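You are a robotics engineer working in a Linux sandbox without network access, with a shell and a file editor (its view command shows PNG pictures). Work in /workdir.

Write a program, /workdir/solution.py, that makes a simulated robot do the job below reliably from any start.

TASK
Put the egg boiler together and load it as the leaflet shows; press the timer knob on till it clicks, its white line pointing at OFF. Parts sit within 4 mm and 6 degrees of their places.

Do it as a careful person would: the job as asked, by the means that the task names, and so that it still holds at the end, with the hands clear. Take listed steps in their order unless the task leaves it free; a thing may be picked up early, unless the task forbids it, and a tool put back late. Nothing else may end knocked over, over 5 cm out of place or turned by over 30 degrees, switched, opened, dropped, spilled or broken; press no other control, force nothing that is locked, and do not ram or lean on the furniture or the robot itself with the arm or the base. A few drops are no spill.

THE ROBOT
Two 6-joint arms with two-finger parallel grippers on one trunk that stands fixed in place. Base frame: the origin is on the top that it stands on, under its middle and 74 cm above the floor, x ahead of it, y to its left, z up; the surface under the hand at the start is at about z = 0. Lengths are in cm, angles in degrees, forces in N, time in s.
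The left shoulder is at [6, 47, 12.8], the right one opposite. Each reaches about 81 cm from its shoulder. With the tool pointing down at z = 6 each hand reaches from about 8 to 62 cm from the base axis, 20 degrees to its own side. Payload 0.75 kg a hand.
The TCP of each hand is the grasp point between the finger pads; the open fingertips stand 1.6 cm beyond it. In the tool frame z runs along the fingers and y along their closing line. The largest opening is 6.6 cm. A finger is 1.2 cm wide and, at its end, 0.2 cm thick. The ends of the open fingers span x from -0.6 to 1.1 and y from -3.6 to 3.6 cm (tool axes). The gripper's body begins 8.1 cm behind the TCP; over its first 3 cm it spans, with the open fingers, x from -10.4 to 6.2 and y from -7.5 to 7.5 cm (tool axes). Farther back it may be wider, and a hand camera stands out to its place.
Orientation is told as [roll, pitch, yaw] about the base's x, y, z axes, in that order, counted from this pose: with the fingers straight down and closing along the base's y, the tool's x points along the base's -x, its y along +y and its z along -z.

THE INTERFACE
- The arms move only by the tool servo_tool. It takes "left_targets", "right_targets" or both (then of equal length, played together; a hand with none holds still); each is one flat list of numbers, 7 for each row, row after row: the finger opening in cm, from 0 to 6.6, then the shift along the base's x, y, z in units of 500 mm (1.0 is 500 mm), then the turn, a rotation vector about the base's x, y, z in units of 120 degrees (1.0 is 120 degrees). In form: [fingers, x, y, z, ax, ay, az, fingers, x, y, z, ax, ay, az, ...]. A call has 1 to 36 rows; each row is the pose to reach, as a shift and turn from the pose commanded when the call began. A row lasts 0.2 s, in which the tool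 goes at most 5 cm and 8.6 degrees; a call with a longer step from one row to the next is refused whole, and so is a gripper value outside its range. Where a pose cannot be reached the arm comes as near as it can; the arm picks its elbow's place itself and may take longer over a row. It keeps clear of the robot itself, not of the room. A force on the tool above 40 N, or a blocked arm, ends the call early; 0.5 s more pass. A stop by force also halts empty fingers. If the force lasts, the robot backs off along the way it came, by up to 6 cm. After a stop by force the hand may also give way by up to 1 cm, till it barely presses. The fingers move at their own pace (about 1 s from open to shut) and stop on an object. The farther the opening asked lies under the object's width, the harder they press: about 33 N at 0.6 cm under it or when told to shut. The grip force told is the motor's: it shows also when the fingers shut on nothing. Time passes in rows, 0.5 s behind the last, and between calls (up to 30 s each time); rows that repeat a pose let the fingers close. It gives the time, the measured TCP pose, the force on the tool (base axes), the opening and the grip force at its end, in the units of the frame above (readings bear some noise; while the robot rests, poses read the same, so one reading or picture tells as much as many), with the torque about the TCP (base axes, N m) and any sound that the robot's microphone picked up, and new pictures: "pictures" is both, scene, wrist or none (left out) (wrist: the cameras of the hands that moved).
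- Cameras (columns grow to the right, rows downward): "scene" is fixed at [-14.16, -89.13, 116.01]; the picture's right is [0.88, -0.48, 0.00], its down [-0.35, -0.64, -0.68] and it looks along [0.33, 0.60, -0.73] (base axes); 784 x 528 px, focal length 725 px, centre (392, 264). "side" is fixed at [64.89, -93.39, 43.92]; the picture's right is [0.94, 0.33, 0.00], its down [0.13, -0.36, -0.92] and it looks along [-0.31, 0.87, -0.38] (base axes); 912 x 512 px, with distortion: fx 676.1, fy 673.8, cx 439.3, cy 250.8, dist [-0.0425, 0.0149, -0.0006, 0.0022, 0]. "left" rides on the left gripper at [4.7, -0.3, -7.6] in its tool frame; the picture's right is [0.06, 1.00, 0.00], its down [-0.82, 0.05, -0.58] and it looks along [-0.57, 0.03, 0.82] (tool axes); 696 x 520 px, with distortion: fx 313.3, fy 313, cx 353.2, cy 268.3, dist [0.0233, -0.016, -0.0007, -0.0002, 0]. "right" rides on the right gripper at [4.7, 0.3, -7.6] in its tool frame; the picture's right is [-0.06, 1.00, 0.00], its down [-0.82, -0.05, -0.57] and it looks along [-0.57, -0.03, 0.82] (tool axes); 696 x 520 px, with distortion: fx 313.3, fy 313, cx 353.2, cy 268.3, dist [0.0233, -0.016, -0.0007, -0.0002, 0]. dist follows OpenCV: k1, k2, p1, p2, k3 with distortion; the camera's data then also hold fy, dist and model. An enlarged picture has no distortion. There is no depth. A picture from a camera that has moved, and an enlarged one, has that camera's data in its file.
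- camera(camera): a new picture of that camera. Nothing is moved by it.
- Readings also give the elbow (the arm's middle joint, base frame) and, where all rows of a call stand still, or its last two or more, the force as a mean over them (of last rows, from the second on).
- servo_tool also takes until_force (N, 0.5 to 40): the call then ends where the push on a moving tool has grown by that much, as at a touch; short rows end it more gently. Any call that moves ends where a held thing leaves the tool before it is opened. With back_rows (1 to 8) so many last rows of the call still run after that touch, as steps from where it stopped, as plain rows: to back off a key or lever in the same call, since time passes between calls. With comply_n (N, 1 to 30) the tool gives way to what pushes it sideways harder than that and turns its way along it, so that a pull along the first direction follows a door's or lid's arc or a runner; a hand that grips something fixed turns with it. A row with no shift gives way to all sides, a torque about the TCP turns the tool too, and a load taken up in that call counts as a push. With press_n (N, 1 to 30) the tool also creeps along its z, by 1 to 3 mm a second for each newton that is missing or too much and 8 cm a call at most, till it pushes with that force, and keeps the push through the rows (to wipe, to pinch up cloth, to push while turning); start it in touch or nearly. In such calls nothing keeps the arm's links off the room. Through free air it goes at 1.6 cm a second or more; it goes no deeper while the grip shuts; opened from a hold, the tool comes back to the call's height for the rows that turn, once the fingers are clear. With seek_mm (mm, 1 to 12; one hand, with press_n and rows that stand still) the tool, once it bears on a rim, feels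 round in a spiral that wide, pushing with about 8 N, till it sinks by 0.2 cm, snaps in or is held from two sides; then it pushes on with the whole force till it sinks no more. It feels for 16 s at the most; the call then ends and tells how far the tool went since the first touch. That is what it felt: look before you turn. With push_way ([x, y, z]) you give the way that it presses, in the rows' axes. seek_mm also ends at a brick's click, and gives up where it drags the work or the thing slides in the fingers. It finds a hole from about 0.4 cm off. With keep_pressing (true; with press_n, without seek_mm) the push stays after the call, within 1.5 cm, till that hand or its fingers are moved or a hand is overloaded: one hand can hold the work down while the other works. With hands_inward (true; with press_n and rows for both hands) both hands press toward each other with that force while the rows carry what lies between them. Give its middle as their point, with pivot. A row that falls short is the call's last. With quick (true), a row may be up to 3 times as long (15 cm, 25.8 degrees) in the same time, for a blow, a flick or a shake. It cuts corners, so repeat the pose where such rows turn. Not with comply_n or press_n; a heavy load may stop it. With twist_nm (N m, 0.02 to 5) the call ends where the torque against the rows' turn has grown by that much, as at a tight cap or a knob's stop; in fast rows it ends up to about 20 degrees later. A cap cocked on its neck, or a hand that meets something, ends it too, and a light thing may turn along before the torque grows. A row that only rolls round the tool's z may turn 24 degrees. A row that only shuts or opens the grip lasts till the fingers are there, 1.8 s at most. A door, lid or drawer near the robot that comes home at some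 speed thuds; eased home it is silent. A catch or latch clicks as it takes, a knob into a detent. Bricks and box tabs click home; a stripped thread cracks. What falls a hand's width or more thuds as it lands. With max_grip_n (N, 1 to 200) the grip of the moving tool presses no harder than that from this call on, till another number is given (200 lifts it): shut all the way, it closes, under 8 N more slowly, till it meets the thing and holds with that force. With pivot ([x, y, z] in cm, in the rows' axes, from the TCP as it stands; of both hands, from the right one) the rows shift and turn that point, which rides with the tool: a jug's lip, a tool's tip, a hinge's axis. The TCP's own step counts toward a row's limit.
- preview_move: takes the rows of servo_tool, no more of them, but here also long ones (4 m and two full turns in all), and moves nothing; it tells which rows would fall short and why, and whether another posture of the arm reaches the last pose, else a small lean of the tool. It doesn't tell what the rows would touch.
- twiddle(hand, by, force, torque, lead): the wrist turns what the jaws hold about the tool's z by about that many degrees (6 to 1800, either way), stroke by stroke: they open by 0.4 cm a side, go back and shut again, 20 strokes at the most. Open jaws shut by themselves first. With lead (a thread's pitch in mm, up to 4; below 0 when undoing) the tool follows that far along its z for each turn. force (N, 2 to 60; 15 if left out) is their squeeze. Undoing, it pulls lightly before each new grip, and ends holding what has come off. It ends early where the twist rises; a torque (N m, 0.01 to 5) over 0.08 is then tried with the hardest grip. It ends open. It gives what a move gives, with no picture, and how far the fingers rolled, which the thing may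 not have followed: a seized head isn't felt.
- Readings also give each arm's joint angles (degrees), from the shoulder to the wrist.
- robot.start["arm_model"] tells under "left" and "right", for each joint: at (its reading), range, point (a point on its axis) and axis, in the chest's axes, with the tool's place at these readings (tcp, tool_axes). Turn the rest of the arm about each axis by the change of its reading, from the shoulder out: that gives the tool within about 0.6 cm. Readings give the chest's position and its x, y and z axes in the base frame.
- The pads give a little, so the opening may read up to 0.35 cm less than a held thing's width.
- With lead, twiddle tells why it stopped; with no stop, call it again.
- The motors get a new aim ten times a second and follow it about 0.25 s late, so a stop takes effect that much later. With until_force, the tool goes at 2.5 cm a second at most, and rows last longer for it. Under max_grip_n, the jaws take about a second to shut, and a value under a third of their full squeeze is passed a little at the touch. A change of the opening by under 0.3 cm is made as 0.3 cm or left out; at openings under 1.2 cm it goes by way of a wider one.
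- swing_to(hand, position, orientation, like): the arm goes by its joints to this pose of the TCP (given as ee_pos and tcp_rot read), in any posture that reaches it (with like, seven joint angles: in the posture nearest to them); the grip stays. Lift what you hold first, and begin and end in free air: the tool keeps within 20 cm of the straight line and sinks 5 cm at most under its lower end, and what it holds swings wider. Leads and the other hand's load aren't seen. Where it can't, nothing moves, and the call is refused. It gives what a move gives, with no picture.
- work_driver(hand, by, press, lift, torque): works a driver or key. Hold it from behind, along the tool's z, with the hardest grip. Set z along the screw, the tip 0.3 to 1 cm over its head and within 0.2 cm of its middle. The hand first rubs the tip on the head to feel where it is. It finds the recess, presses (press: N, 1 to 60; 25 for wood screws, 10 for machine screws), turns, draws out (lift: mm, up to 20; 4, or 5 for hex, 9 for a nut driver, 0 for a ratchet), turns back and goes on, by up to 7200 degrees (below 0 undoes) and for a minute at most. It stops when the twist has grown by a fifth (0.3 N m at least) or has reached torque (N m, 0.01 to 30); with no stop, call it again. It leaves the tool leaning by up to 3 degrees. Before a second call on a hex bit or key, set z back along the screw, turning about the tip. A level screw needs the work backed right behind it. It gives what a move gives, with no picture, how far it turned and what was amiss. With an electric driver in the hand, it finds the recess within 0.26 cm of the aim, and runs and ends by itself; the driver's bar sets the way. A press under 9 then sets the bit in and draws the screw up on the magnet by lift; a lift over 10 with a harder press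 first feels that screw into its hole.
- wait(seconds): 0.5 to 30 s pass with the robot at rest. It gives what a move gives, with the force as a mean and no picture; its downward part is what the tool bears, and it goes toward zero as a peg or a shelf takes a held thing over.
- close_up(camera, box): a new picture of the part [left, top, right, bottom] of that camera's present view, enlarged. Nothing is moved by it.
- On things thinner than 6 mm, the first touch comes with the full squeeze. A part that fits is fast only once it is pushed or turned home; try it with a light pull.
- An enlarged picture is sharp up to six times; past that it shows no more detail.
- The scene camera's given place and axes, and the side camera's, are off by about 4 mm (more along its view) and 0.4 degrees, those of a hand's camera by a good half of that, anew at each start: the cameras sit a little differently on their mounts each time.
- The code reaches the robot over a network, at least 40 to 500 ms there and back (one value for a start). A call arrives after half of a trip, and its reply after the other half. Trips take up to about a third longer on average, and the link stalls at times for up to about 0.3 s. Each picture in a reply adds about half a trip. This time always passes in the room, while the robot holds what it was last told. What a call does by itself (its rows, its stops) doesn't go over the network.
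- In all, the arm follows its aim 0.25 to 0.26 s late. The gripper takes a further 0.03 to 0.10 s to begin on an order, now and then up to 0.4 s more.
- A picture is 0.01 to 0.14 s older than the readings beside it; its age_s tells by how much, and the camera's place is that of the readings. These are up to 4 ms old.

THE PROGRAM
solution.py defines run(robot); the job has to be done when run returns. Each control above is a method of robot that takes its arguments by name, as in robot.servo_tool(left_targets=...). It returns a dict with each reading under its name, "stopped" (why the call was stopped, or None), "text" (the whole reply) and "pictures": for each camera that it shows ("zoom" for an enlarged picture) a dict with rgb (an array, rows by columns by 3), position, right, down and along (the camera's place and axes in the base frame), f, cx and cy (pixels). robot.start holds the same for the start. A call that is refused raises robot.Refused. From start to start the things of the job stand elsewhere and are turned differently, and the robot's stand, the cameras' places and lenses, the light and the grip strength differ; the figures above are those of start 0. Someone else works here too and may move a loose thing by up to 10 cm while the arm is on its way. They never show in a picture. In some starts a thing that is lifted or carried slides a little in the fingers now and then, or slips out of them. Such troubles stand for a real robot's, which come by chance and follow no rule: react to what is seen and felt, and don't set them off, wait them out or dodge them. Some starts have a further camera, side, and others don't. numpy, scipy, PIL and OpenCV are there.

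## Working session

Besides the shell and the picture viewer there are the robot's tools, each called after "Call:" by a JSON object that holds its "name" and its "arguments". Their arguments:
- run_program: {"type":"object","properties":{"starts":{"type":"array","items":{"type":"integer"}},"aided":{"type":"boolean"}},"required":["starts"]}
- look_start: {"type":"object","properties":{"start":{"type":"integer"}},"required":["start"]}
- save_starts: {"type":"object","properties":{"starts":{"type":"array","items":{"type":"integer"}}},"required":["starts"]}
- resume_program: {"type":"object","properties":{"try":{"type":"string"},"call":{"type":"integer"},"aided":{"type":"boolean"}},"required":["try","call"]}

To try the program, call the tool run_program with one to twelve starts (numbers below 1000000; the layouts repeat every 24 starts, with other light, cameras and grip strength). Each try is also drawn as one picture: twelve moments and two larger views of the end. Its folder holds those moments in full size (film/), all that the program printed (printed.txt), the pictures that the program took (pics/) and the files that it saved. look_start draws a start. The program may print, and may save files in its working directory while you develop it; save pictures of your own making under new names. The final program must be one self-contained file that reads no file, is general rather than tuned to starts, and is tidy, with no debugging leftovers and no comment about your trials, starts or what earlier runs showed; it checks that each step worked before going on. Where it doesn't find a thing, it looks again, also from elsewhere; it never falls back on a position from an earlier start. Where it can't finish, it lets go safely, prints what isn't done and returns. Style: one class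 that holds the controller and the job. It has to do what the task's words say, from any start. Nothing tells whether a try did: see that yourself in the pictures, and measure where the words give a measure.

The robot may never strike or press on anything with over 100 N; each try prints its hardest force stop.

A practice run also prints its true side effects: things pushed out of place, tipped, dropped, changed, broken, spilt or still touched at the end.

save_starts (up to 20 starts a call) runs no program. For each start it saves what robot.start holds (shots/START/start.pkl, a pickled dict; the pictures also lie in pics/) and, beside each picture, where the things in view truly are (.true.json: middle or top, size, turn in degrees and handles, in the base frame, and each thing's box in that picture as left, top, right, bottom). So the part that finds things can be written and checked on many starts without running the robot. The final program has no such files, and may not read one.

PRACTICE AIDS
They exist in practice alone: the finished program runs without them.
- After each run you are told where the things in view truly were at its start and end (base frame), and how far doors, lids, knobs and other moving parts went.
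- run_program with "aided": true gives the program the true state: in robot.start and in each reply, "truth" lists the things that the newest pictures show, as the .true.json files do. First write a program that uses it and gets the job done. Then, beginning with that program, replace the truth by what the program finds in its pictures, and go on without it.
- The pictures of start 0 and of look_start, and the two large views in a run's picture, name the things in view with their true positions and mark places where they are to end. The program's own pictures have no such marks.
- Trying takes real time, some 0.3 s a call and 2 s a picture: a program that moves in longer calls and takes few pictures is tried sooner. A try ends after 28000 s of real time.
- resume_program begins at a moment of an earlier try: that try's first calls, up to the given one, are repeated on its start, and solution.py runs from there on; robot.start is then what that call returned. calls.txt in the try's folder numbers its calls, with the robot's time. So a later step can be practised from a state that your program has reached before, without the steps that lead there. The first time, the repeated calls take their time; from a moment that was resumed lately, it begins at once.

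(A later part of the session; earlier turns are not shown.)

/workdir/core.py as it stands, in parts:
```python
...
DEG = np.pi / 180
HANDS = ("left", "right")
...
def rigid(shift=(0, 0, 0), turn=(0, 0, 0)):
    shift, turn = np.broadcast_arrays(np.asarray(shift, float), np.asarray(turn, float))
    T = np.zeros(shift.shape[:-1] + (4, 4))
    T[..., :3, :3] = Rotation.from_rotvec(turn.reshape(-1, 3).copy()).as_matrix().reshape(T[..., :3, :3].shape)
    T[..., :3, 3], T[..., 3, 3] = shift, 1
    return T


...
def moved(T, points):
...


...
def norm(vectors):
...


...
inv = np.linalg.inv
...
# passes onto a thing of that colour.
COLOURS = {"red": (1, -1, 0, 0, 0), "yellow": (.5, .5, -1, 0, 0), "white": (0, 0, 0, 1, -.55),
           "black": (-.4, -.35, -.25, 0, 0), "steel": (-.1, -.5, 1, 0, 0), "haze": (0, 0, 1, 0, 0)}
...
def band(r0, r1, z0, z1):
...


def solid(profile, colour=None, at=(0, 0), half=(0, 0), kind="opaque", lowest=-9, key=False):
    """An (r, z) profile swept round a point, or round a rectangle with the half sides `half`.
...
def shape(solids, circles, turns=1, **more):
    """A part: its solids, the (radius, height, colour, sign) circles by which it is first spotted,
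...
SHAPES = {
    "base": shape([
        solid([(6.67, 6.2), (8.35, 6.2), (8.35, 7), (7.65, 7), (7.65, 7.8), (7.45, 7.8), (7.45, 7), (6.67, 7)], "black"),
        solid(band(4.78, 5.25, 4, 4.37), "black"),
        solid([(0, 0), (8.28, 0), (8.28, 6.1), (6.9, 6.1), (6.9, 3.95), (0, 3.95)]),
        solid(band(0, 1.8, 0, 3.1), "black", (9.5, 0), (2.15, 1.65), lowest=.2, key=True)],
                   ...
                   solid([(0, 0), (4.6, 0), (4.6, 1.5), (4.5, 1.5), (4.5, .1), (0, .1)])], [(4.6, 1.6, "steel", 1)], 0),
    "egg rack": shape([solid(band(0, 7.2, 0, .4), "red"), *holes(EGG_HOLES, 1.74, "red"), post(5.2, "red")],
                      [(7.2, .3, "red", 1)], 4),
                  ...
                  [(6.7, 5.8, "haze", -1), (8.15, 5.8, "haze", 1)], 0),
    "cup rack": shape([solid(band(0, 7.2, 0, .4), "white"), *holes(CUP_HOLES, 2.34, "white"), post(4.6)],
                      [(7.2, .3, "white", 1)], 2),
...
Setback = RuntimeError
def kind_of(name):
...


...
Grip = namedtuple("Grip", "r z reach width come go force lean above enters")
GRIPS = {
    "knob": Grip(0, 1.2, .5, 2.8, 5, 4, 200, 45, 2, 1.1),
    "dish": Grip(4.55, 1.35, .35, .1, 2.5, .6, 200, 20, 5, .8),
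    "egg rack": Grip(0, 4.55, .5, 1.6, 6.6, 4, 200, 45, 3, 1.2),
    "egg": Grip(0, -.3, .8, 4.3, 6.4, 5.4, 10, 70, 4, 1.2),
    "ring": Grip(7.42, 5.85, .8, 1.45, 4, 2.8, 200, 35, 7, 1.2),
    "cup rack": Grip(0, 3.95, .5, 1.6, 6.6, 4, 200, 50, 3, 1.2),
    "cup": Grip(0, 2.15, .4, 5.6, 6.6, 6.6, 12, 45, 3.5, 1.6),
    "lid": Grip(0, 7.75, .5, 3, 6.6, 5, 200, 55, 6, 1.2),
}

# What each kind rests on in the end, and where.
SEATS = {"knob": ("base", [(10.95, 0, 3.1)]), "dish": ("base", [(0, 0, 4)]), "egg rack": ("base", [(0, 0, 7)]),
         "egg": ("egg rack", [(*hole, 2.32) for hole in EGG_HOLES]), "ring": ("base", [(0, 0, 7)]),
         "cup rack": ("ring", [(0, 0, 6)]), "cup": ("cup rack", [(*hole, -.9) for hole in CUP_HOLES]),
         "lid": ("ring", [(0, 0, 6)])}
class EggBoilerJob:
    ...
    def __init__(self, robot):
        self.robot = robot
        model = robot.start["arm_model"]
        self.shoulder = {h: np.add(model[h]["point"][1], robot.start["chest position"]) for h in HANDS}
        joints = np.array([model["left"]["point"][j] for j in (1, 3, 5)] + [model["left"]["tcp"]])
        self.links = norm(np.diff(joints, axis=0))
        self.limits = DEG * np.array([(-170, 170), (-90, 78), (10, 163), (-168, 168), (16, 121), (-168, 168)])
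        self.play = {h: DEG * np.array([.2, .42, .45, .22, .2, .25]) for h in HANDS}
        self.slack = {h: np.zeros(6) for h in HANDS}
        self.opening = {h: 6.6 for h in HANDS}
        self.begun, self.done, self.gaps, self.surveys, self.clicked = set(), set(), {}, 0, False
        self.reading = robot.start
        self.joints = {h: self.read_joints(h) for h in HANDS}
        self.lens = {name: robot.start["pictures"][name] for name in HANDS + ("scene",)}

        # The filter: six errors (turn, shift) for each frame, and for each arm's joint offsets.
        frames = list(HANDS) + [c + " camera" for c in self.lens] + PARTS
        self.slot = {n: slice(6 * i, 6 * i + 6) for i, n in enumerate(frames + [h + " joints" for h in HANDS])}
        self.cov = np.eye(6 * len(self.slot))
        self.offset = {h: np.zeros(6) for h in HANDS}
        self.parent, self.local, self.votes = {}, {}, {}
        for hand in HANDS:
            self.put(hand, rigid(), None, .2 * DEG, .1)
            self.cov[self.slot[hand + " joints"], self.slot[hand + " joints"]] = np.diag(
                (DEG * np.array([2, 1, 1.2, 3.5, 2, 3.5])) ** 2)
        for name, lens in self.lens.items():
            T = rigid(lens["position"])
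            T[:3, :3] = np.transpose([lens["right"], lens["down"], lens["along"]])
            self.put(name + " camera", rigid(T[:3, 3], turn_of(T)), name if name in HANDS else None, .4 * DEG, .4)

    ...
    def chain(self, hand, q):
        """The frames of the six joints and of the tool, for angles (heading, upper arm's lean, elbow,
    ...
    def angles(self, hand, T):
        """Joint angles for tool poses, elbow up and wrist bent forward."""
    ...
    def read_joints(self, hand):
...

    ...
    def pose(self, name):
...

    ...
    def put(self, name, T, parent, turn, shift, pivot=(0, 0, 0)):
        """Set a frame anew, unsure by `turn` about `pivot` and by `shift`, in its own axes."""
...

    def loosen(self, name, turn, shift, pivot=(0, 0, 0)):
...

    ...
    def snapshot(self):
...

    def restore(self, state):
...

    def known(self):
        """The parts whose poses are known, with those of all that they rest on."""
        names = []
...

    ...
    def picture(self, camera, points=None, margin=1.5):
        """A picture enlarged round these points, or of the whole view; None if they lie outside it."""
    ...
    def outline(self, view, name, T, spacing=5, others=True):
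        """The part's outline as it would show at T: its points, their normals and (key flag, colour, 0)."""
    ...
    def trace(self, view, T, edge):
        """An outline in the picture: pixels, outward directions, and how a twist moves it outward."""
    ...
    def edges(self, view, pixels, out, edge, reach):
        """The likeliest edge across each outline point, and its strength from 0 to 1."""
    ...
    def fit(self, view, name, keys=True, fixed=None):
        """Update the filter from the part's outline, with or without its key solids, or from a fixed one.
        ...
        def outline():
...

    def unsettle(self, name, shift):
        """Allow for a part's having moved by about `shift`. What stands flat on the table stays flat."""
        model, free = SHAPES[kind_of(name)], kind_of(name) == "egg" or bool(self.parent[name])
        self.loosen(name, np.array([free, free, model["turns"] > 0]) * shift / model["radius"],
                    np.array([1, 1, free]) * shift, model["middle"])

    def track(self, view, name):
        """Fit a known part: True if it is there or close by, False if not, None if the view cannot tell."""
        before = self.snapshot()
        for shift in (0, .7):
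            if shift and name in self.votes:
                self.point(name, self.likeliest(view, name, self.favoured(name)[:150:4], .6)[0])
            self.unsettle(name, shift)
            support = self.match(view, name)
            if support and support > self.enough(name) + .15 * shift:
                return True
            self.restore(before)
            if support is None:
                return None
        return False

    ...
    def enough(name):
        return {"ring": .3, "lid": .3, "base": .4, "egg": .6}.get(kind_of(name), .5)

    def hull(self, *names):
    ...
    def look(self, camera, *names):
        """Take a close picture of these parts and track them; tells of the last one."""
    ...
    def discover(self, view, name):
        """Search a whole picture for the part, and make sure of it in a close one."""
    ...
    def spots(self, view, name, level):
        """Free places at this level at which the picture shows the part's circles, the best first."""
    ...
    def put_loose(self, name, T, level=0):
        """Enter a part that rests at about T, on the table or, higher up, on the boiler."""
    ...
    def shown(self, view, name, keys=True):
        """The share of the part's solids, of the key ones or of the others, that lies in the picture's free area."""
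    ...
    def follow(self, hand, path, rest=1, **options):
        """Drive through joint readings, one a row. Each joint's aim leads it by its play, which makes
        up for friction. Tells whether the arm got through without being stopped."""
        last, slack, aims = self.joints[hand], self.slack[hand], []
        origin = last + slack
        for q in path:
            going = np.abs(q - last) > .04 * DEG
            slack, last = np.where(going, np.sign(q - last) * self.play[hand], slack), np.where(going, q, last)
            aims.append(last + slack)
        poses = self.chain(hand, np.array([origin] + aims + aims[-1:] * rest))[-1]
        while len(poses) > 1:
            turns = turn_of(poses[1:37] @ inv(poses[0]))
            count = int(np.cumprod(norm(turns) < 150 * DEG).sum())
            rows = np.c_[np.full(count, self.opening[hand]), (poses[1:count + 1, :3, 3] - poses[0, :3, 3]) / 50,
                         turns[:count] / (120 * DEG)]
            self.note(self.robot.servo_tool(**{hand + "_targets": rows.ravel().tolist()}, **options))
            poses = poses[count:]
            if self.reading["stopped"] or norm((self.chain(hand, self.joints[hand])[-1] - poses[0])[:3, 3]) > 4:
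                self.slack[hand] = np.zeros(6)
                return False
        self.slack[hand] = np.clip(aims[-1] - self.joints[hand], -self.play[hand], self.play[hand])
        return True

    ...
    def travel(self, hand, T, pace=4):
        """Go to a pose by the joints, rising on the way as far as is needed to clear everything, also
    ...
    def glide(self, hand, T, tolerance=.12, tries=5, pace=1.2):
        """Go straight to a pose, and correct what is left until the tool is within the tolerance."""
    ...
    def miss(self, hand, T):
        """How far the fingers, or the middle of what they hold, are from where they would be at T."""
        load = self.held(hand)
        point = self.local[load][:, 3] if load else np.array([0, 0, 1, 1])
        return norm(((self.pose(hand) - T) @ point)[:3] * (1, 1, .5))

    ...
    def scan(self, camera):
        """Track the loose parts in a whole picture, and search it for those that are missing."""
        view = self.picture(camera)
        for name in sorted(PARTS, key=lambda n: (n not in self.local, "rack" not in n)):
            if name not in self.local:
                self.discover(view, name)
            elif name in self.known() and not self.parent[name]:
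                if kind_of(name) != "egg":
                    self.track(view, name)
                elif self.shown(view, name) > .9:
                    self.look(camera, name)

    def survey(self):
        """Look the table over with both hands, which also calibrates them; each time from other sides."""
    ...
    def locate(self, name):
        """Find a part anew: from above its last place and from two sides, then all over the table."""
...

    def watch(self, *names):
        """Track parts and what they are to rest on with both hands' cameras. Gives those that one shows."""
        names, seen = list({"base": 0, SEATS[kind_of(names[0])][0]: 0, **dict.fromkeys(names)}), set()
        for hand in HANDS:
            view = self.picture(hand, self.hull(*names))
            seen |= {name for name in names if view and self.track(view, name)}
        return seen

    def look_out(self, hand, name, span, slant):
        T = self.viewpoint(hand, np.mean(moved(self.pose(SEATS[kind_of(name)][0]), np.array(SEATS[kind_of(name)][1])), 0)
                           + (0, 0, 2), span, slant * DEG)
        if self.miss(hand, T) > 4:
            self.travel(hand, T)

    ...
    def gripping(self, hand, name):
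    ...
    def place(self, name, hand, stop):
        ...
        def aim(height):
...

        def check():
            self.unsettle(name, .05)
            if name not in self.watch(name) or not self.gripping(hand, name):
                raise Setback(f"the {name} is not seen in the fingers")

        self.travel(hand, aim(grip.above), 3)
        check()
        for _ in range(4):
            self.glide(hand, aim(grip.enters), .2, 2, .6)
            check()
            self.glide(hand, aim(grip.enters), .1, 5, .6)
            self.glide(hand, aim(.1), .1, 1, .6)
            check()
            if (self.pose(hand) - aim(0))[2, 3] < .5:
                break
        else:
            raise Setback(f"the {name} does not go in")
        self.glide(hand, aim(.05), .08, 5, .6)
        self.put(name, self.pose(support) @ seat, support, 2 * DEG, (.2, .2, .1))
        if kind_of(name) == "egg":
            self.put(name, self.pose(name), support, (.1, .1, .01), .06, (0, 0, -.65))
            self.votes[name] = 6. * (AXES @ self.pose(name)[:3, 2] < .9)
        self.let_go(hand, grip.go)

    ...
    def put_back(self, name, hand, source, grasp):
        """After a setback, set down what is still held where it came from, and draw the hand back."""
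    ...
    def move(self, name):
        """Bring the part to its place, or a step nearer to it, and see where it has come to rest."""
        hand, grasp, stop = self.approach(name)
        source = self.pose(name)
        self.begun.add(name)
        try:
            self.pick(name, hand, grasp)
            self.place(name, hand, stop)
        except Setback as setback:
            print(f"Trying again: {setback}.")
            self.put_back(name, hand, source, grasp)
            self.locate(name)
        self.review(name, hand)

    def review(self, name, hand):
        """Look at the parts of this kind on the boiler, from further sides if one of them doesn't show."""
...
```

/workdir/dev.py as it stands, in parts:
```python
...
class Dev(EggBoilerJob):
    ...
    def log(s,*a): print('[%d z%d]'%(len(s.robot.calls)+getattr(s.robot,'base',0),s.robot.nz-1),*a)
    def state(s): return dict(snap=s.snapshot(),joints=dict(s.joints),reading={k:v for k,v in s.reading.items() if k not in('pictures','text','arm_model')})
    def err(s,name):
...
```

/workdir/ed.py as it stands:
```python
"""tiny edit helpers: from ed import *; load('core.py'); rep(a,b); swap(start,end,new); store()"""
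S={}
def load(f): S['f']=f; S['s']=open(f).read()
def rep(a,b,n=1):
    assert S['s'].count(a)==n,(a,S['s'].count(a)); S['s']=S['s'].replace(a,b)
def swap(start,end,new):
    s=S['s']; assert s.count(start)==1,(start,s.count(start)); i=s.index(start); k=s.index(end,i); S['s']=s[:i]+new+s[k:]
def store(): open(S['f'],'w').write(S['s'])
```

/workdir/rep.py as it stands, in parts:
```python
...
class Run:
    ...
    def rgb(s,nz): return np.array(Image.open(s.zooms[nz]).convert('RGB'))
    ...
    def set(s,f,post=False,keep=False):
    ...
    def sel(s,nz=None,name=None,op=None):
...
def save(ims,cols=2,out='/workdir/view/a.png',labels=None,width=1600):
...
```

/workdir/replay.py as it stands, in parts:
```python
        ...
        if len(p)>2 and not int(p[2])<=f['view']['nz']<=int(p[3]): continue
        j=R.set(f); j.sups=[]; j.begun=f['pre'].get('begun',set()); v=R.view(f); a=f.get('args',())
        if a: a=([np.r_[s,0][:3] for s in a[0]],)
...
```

```bash
cd /workdir; export OMP_NUM_THREADS=1; cat > fr2.py <<'E'
from rep import *
def seqs(d,h):
    R=Run(d); j=R.job; j.reading=R.d['start']; 
    if h+'_ee_pos' not in j.reading: return []
    prev=j.read_joints(h); out=[]; first=True
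    for k,kw,r in R.calls:
        if k!='servo_tool': continue
        j.reading=r; q=j.read_joints(h)
        if h+'_targets' in kw and not first:
            x=np.array(kw[h+'_targets']).reshape(-1,7); C=j.chain(h,prev)[-1]; P=rigid(turn=x[:,4:]*120*DEG)@C; P[:,:3,3]=C[:3,3]+x[:,1:4]*50
            A=np.degrees(j.angles(h,P)-prev); F=r[h+'_force']
            out.append(dict(rows=A,got=np.degrees(q-prev),small=norm(x[-1,1:4]*50)<4.5 and 'press_n' not in kw and 'max_grip_n' not in kw and F[2]<6 and norm(x[-1,1:4])>0,q=np.degrees(q),n=len(x),J=np.array([np.cross(T[:3,ax],C[:3,3]-T[:3,3]) for T,ax in zip(j.chain(h,prev),(2,1,1,2,1,2))])*DEG))
        first=False; prev=q
    return out
def sim(S,p,gain=1):
    s=np.zeros(6); E=[]
    for m in S:
        s0=s.copy(); q=np.zeros(6)
        for a in m['rows']: q=np.clip(q,s0+a-p,s0+a+p)
        if m['small']: E.append(m['got']-q); s=np.clip(s0+m['rows'][-1]-m['got'],-p*gain,p*gain)
        else: s=s0+m['rows'][-1]-q
    return np.array(E)
if __name__=='__main__':
  for d,h in (('runs/014_start12','left'),('runs/014_start12','right'),('runs/014_start14','right'),('runs/012_start12','right')):
    S=seqs(d,h); ps=np.arange(0,1.01,.05)
    for gain in (1,2):
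        rm=np.array([np.abs(sim(S,np.full(6,p),gain)).mean(0) for p in ps]); print(d,h,sum(m['small'] for m in S),'gain',gain,'best',ps[rm.argmin(0)],'mae',rm.min(0),'now',np.abs(sim(S,np.array([.2,.42,.45,.22,.2,.25]),gain)).mean(0))
    E=sim(S,ps[rm.argmin(0)],2); 
    if len(E)>100: print(np.corrcoef(E.T).round(1))
E
python3 fr2.py
```

```text
runs/014_start12 left 223 gain 1 best [0.3  0.65 0.4  0.15 0.1  0.4 ] mae [0.09 0.29 0.5  0.17 0.37 0.16] now [0.11 0.33 0.5  0.19 0.38 0.18]
runs/014_start12 left 223 gain 2 best [0.3 0.6 0.4 0.1 0.1 0.3] mae [0.11 0.31 0.49 0.17 0.36 0.16] now [0.12 0.36 0.5  0.19 0.37 0.17]
[[ 1.  -0.   0.   0.2 -0.   0.2]
 [-0.   1.  -0.6 -0.1  0.6 -0.1]
 [ 0.  -0.6  1.   0.2 -0.9 -0.1]
 [ 0.2 -0.1  0.2  1.  -0.2 -0.3]
 [-0.   0.6 -0.9 -0.2  1.   0. ]
 [ 0.2 -0.1 -0.1 -0.3  0.   1. ]]
runs/014_start12 right 77 gain 1 best [0.3  0.8  0.45 0.15 0.15 0.3 ] mae [0.09 0.24 0.46 0.13 0.35 0.15] now [0.11 0.31 0.46 0.14 0.35 0.16]
runs/014_start12 right 77 gain 2 best [0.3  0.7  0.35 0.1  0.15 0.25] mae [0.1  0.24 0.44 0.13 0.33 0.15] now [0.13 0.35 0.45 0.14 0.34 0.15]
runs/014_start14 right 15 gain 1 best [0.3  1.   0.25 0.3  0.25 0.4 ] mae [0.04 0.1  0.3  0.17 0.19 0.1 ] now [0.05 0.3  0.32 0.18 0.19 0.12]
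runs/014_start14 right 15 gain 2 best [0.3  0.9  0.3  0.15 0.15 0.35] mae [0.04 0.13 0.27 0.14 0.17 0.09] now [0.11 0.38 0.36 0.16 0.18 0.12]
runs/012_start12 right 12 gain 1 best [0.25 1.   0.35 0.4  0.   0.35] mae [0.05 0.17 0.37 0.17 0.22 0.07] now [0.05 0.24 0.41 0.21 0.24 0.09]
runs/012_start12 right 12 gain 2 best [0.25 0.75 0.25 0.05 0.   0.6 ] mae [0.06 0.25 0.35 0.19 0.22 0.1 ] now [0.06 0.28 0.47 0.22 0.32 0.2 ]
```

```bash
cd /workdir; export OMP_NUM_THREADS=1; python3 - <<'E'
from ed import *
load('core.py')
rep('''        self.play = {h: DEG * np.array([.2, .42, .45, .22, .2, .25]) for h in HANDS}
''','''        self.play = DEG * np.array([.3, .7, .4, .15, .12, .35])
''')
rep('self.play[hand]','self.play',3)
rep('solid(band(0, 7.2, 0, .4), "red")','solid(band(0, 7.27, 0, .4), "red")')
rep('solid(band(0, 7.2, 0, .4), "white")','solid(band(0, 7.24, 0, .4), "white")')
rep('(*hole, 2.32)','(*hole, 2.2)')
swap('GRIPS = {','# What each kind rests','''GRIPS = {
    "knob": Grip(0, 1.2, .5, 2.8, 5, 4, 200, 45, 3, 1.3),
    "dish": Grip(4.55, 1.35, .35, .1, 2.5, .6, 200, 20, 5, .9),
    "egg rack": Grip(0, 4.55, .5, 1.6, 6.6, 4, 200, 45, 3.5, 1.3),
    "egg": Grip(0, -.3, .8, 4.3, 6.4, 5.4, 10, 70, 4, .9),
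    "ring": Grip(7.42, 5.85, .8, 1.45, 4, 2.8, 200, 35, 7, 1.3),
    "cup rack": Grip(0, 3.95, .5, 1.6, 6.6, 4, 200, 50, 3.5, 1.3),
    "cup": Grip(0, 2.15, .4, 5.6, 6.6, 6.6, 12, 45, 3.5, 1.4),
    "lid": Grip(0, 7.75, .5, 3, 6.6, 5, 200, 55, 6, 1.3),
}

''')
swap('    def unsettle(self','    def track(','''    def unsettle(self, name, shift):
        """Allow for a part's having moved by about `shift`. What stands on the table or has been seen
        to sit right keeps its height, and but for an egg it stays flat."""
        model, egg = SHAPES[kind_of(name)], kind_of(name) == "egg"
        free = self.parent[name] in HANDS or (not self.parent[name] if egg else name in self.begun - self.done)
        self.loosen(name, np.array([free or egg, free or egg, model["turns"] > 0]) * shift / model["radius"],
                    np.array([1, 1, free or .1 * egg]) * shift, model["middle"])

''')
rep('''            if name not in self.local:
                self.discover(view, name)
            elif name in self.known() and not self.parent[name]:
                if kind_of(name) != "egg":
                    self.track(view, name)
                elif self.shown(view, name) > .9:
                    self.look(camera, name)
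''','''            if name not in self.local:
                if name != "dish" or "base" in self.local:  # the base's bare floor looks like the dish
                    self.discover(view, name)
            elif name in self.known() and not self.parent[name] and self.shown(view, name) > .9:
                before = self.snapshot()
                seen = self.look(camera, name) if kind_of(name) == "egg" else self.track(view, name)
                if seen is False and not self.discover(view, name):
                    self.restore(before)
''')
swap('    def watch(self','    def look_out','''    def watch(self, *names):
        """Track parts and what they are to rest on with both hands' cameras. Gives those that one shows."""
        support, seen = SEATS[kind_of(names[0])][0], set()
        names = list(dict.fromkeys(("base", support, *names)))
        self.unsettle(support, .01 if support == "base" else .06)
        for hand in HANDS:
            view = self.picture(hand, self.hull(*names))
            seen |= {name for name in names if view and self.track(view, name)}
        return seen

''')
swap('''        def check():
            self.unsettle(name, .05)''','''        self.put(name, self.pose(support) @ seat, support, 2''','''        def check():
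            self.unsettle(name, .05)
            seen = self.watch(name)
            if name not in seen or not self.gripping(hand, name):
                raise Setback(f"the {name} is not seen in the fingers")
            return seen

        self.travel(hand, aim(grip.above), 3)
        if not check() & {"base", support}:
            self.doubted = "base"
            raise Setback("the boiler is not where it was")
        for _ in range(4):
            self.glide(hand, aim(grip.enters + 1), .3, 1, .6)
            check()
            self.glide(hand, aim(grip.enters), .1, 5, .6)
            self.glide(hand, aim(.1), 0, 1, .6)
            check()
            if (self.hull(name) - moved(self.pose(support) @ seat, SHAPES[kind_of(name)]["hull"]))[:, 2].max() < .55:
                break
        else:
            raise Setback(f"the {name} does not go in")
        self.glide(hand, aim(0), .07 if kind_of(name) == "egg" else .12, 4, .6)
''')
rep('''            self.put_back(name, hand, source, grasp)
            self.locate(name)
''','''            self.put_back(name, hand, source, grasp)
            if self.doubted:
                self.doubted = self.locate("base")
            self.locate(name)
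''')
rep("self.begun, self.done, self.gaps, self.surveys, self.clicked = set(), set(), {}, 0, False","self.begun, self.done, self.gaps, self.surveys, self.clicked, self.doubted = set(), set(), {}, 0, False, None")
rep('''        return norm(((self.pose(hand) - T) @ point)[:3] * (1, 1, .5))''','''        return norm(((self.pose(hand) - T) @ point)[:3] * (1, 1, .6))''')
rep('''        return {"ring": .3, "lid": .3, "base": .4, "egg": .6}''','''        return {"ring": .3, "lid": .3, "base": .4, "egg": .55}''')
store()
load('dev.py')
rep("snap=s.snapshot(),joints","more=dict(begun=set(s.begun),done=set(s.done)),snap=s.snapshot(),joints")
store()
E
sed -i "s/ j.begun=f\['pre'\].get('begun',set());//" replay.py; python3 replay.py track "egg" 14:12:84:100 | cut -c1-400;  python3 replay.py find base 14:14:0:2 -v; python3 ov.py 1 14:14:1:base
```

```text
014_start12 90>91 81>82 74>79 !61>64 91>91 90>90 81>82 72>78 !57>56 92>92 90>90 81>82 70>78
1 left  !27>!42@1 [0.42, 0.2, 0.13, 0.13]  
014_start14 !27>!42@1Traceback (most recent call last):
  File "/workdir/ov.py", line 10, in <module>
    j=R.set(f); j.enough=lambda n:-1; j.shown=lambda v,n:1; EggBoilerJob.find(j,v,f['name'],*f['args']); del j.enough,j.shown
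                                                            ~~~~~~~~~~~~~~~~~^^^^^^^^^^^^^^^^^^^^^^^^^^
  File "/workdir/core.py", line 700, in find
    if support and support > best[0] and self.shown(view, name, closely) > .7:
                                         ~~~~~~~~~~^^^^^^^^^^^^^^^^^^^^^
TypeError: <lambda>() takes 2 positional arguments but 3 were given
```

View /workdir/view/a.png

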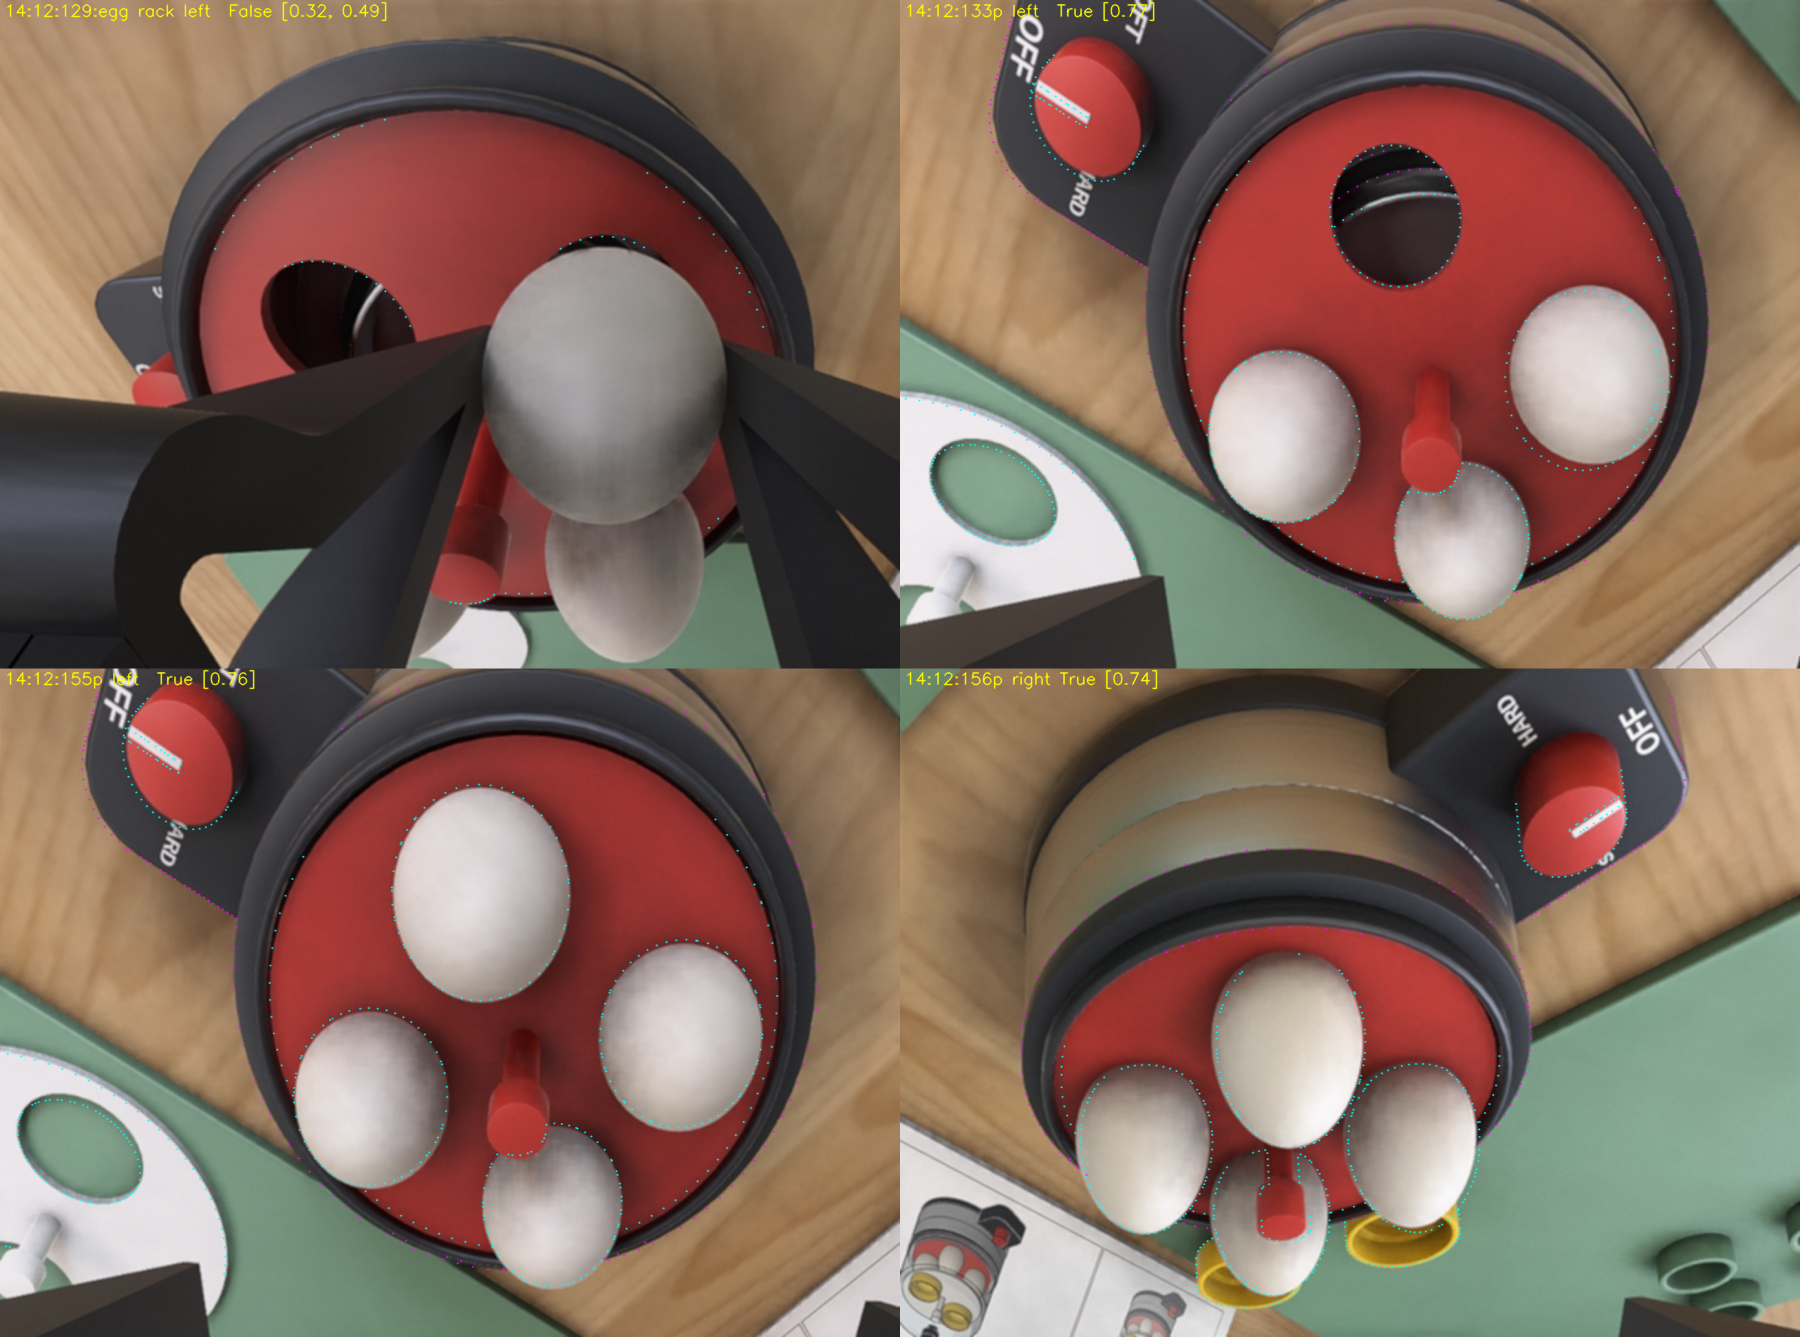

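```bash
cd /workdir; export OMP_NUM_THREADS=1; sed -i 's/j.shown=lambda v,n:1/j.shown=lambda *a:1/' ov.py; echo "if os.path.exists('/workdir/view/a.png'): os.remove('/workdir/view/a.png')" >> rep.py; python3 - <<'E'
from rep import *
def diag(d,nz,name,refit=True):
    R=Run(d); f=R.sel(nz,name)[0]; j=R.set(f); v=R.view(f); j.enough=lambda n:-1; j.shown=lambda *a:1
    getattr(EggBoilerJob,f['op'])(j,v,name,*f.get('args',())); T=j.pose(name)
    e=j.outline(v,name,T); px,out,_=j.trace(v,T,e); tg,st=j.edges(v,px,out,e,6); im=cv2.resize(R.rgb(nz),None,fx=3,fy=3,interpolation=cv2.INTER_CUBIC)
    for p,t,s in zip(px,tg,st):
        cv2.circle(im,tuple(((p+.5)*3).astype(int)),2,(255,0,0) if s<.4 else (0,255,255),-1)
        if s>=.4: cv2.line(im,tuple(((p+.5)*3).astype(int)),tuple(((t+.5)*3).astype(int)),(255,255,0),2)
    c=((px.max(0)+px.min(0))*1.5).astype(int); r=int((px.max(0)-px.min(0)).max()*1.7); im=im[max(c[1]-r,0):c[1]+r,max(c[0]-r,0):c[0]+r]
    return cv2.resize(im,(700,700*im.shape[0]//im.shape[1]))
import inspect
save([diag('runs/014_start14',1,'base'),diag('runs/014_start12',94,'egg 2')],2,width=1400)
E
cat >> rep.py <<'E'
def diag(d,nz,name,S=600):
    """refit with the present code; red = no edge, yellow = offset to the found edge"""
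    R=Run(d); f=R.sel(nz,name)[0]; j=R.set(f); v=R.view(f); j.enough=lambda n:-1; j.shown=lambda *a:1; j.sups=[]
    getattr(EggBoilerJob,f['op'])(j,v,name,*f.get('args',())); T=j.pose(name); print(nz,name,j.sups,j.err(name))
    e=j.outline(v,name,T); px,out,_=j.trace(v,T,e); tg,st=j.edges(v,px,out,e,6); im=cv2.resize(R.rgb(nz),None,fx=3,fy=3,interpolation=cv2.INTER_CUBIC)
    r=int((px.max(0)-px.min(0)).max()*1.7); w=max(2,r//150)
    for p,t,s in zip(px,tg,st):
        cv2.circle(im,tuple(((p+.5)*3).astype(int)),w,(255,0,0) if s<.4 else (0,255,255),-1)
        if s>=.4: cv2.line(im,tuple(((p+.5)*3).astype(int)),tuple(((t+.5)*3).astype(int)),(255,255,0),w)
    c=((px.max(0)+px.min(0))*1.5).astype(int); im=im[max(c[1]-r,0):c[1]+r,max(c[0]-r,0):c[0]+r]; k=S/max(im.shape[:2])
    return cv2.resize(im,None,fx=k,fy=k,interpolation=cv2.INTER_AREA if k<1 else cv2.INTER_CUBIC)
E
cat > dg.py <<'E'
# dg.py cols run:start:nz:name ...
from rep import *
A=[a.split(':') for a in sys.argv[2:]]
save([diag('runs/%03d_start%s'%(int(p[0]),p[1]),int(p[2]),p[3]) for p in A],int(sys.argv[1]),labels=sys.argv[2:],width=1800)
E
```

```text
(no output)
```

View /workdir/view/a.png

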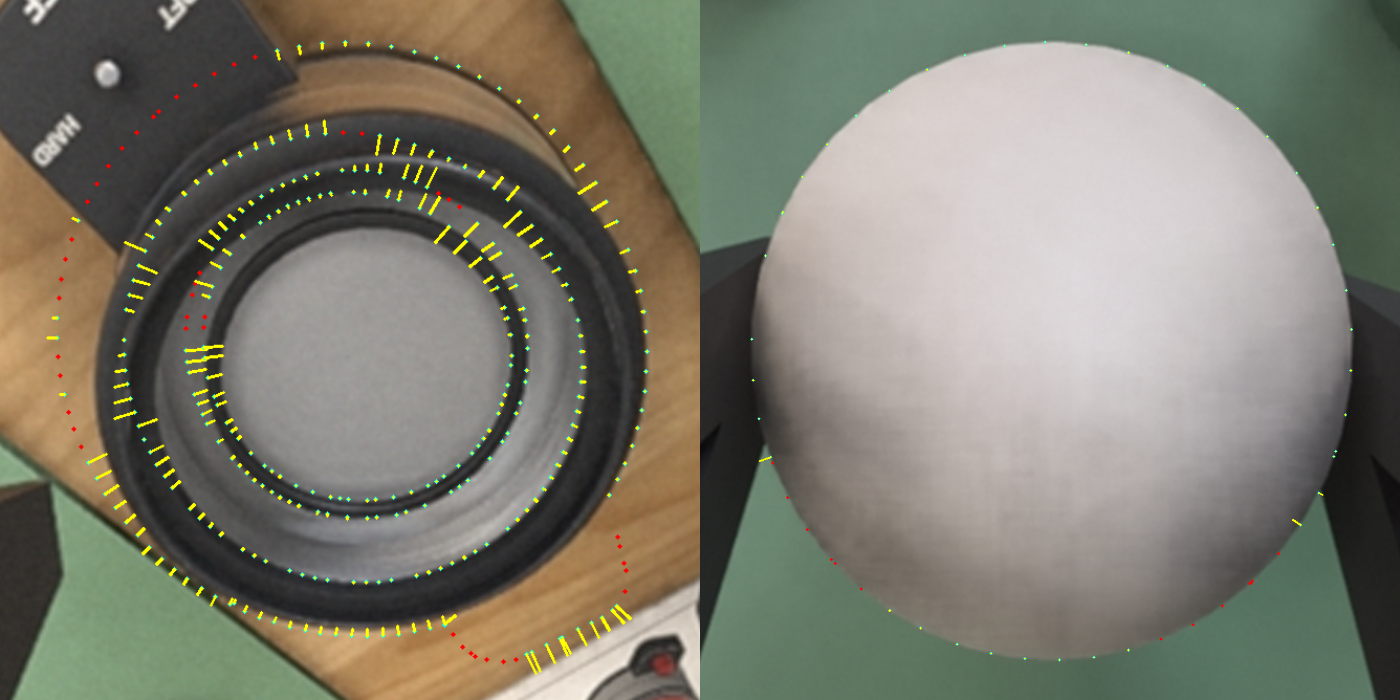

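```bash
cd /workdir; export OMP_NUM_THREADS=1; sed -i 's/"white": (0, 0, 0, 1, -.55)/"white": (.3, -.6, .3, 1, -.55)/' core.py; python3 replay.py track "egg" 14:12:84:100 | cut -c1-400; python3 replay.py track "cup rack" 14:12:0:196 | cut -c1-400;  python3 - <<'E'
from rep import *
R=Run('runs/014_start14'); f=R.sel(1,'base')[0]; j=R.set(f); v=R.view(f)
sp=j.spots(v,'base',0); print(sp[:2]); j.put_loose('base',rigid(sp[0]))
bs=j.best_shift
def b(*a): r=bs(*a); print('shift',r,a[-1]); return r
j.best_shift=b; ed=j.edges
def e(*a): print('reach %.1f'%a[-1],j.pose('base')[:3,3],(inv(j.pose('base'))@j.pose('left camera'))[:3,3]); return ed(*a)
j.edges=e; print(j.fit(v,'base',False))
E
```

```text
014_start12 90>90 81>85 74>84 !61>75 91>90 90>89 81>86 72>84 !57>72 92>91 90>89 81>85 70>83
014_start12 88>84 86>86 87>89 86>82 86>80 68>89 !51>71 64>82 !60>70 69>85 !60>69 68>80 61>74 78>69 67>79 64>76 72>83 71>86 !51>67 73>87 !60>!60@196
[array([34.75,  2.25,  0.  ]), array([65.5 , -8.75,  0.  ])]
shift (array([2.67, 5.34]), np.float64(0.5809914773160761)) 32.029333381935736
reach 8.5 [34.75  2.25  0.  ] [-9.48  8.05 33.9 ]
reach 6.7 [32.31  2.23 -0.  ] [-7.48  8.34 34.56]
reach 5.3 [32.6   2.07 -0.  ] [-8.51  7.29 34.25]
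reach 4.1 [33.03  1.25  0.  ] [-8.12  8.51 33.83]
reach 3.2 [33.21  1.11  0.  ] [-8.14  8.74 33.81]
reach 2.5 [33.19  1.19  0.  ] [-7.87  8.94 33.81]
0.4245129552573426
```

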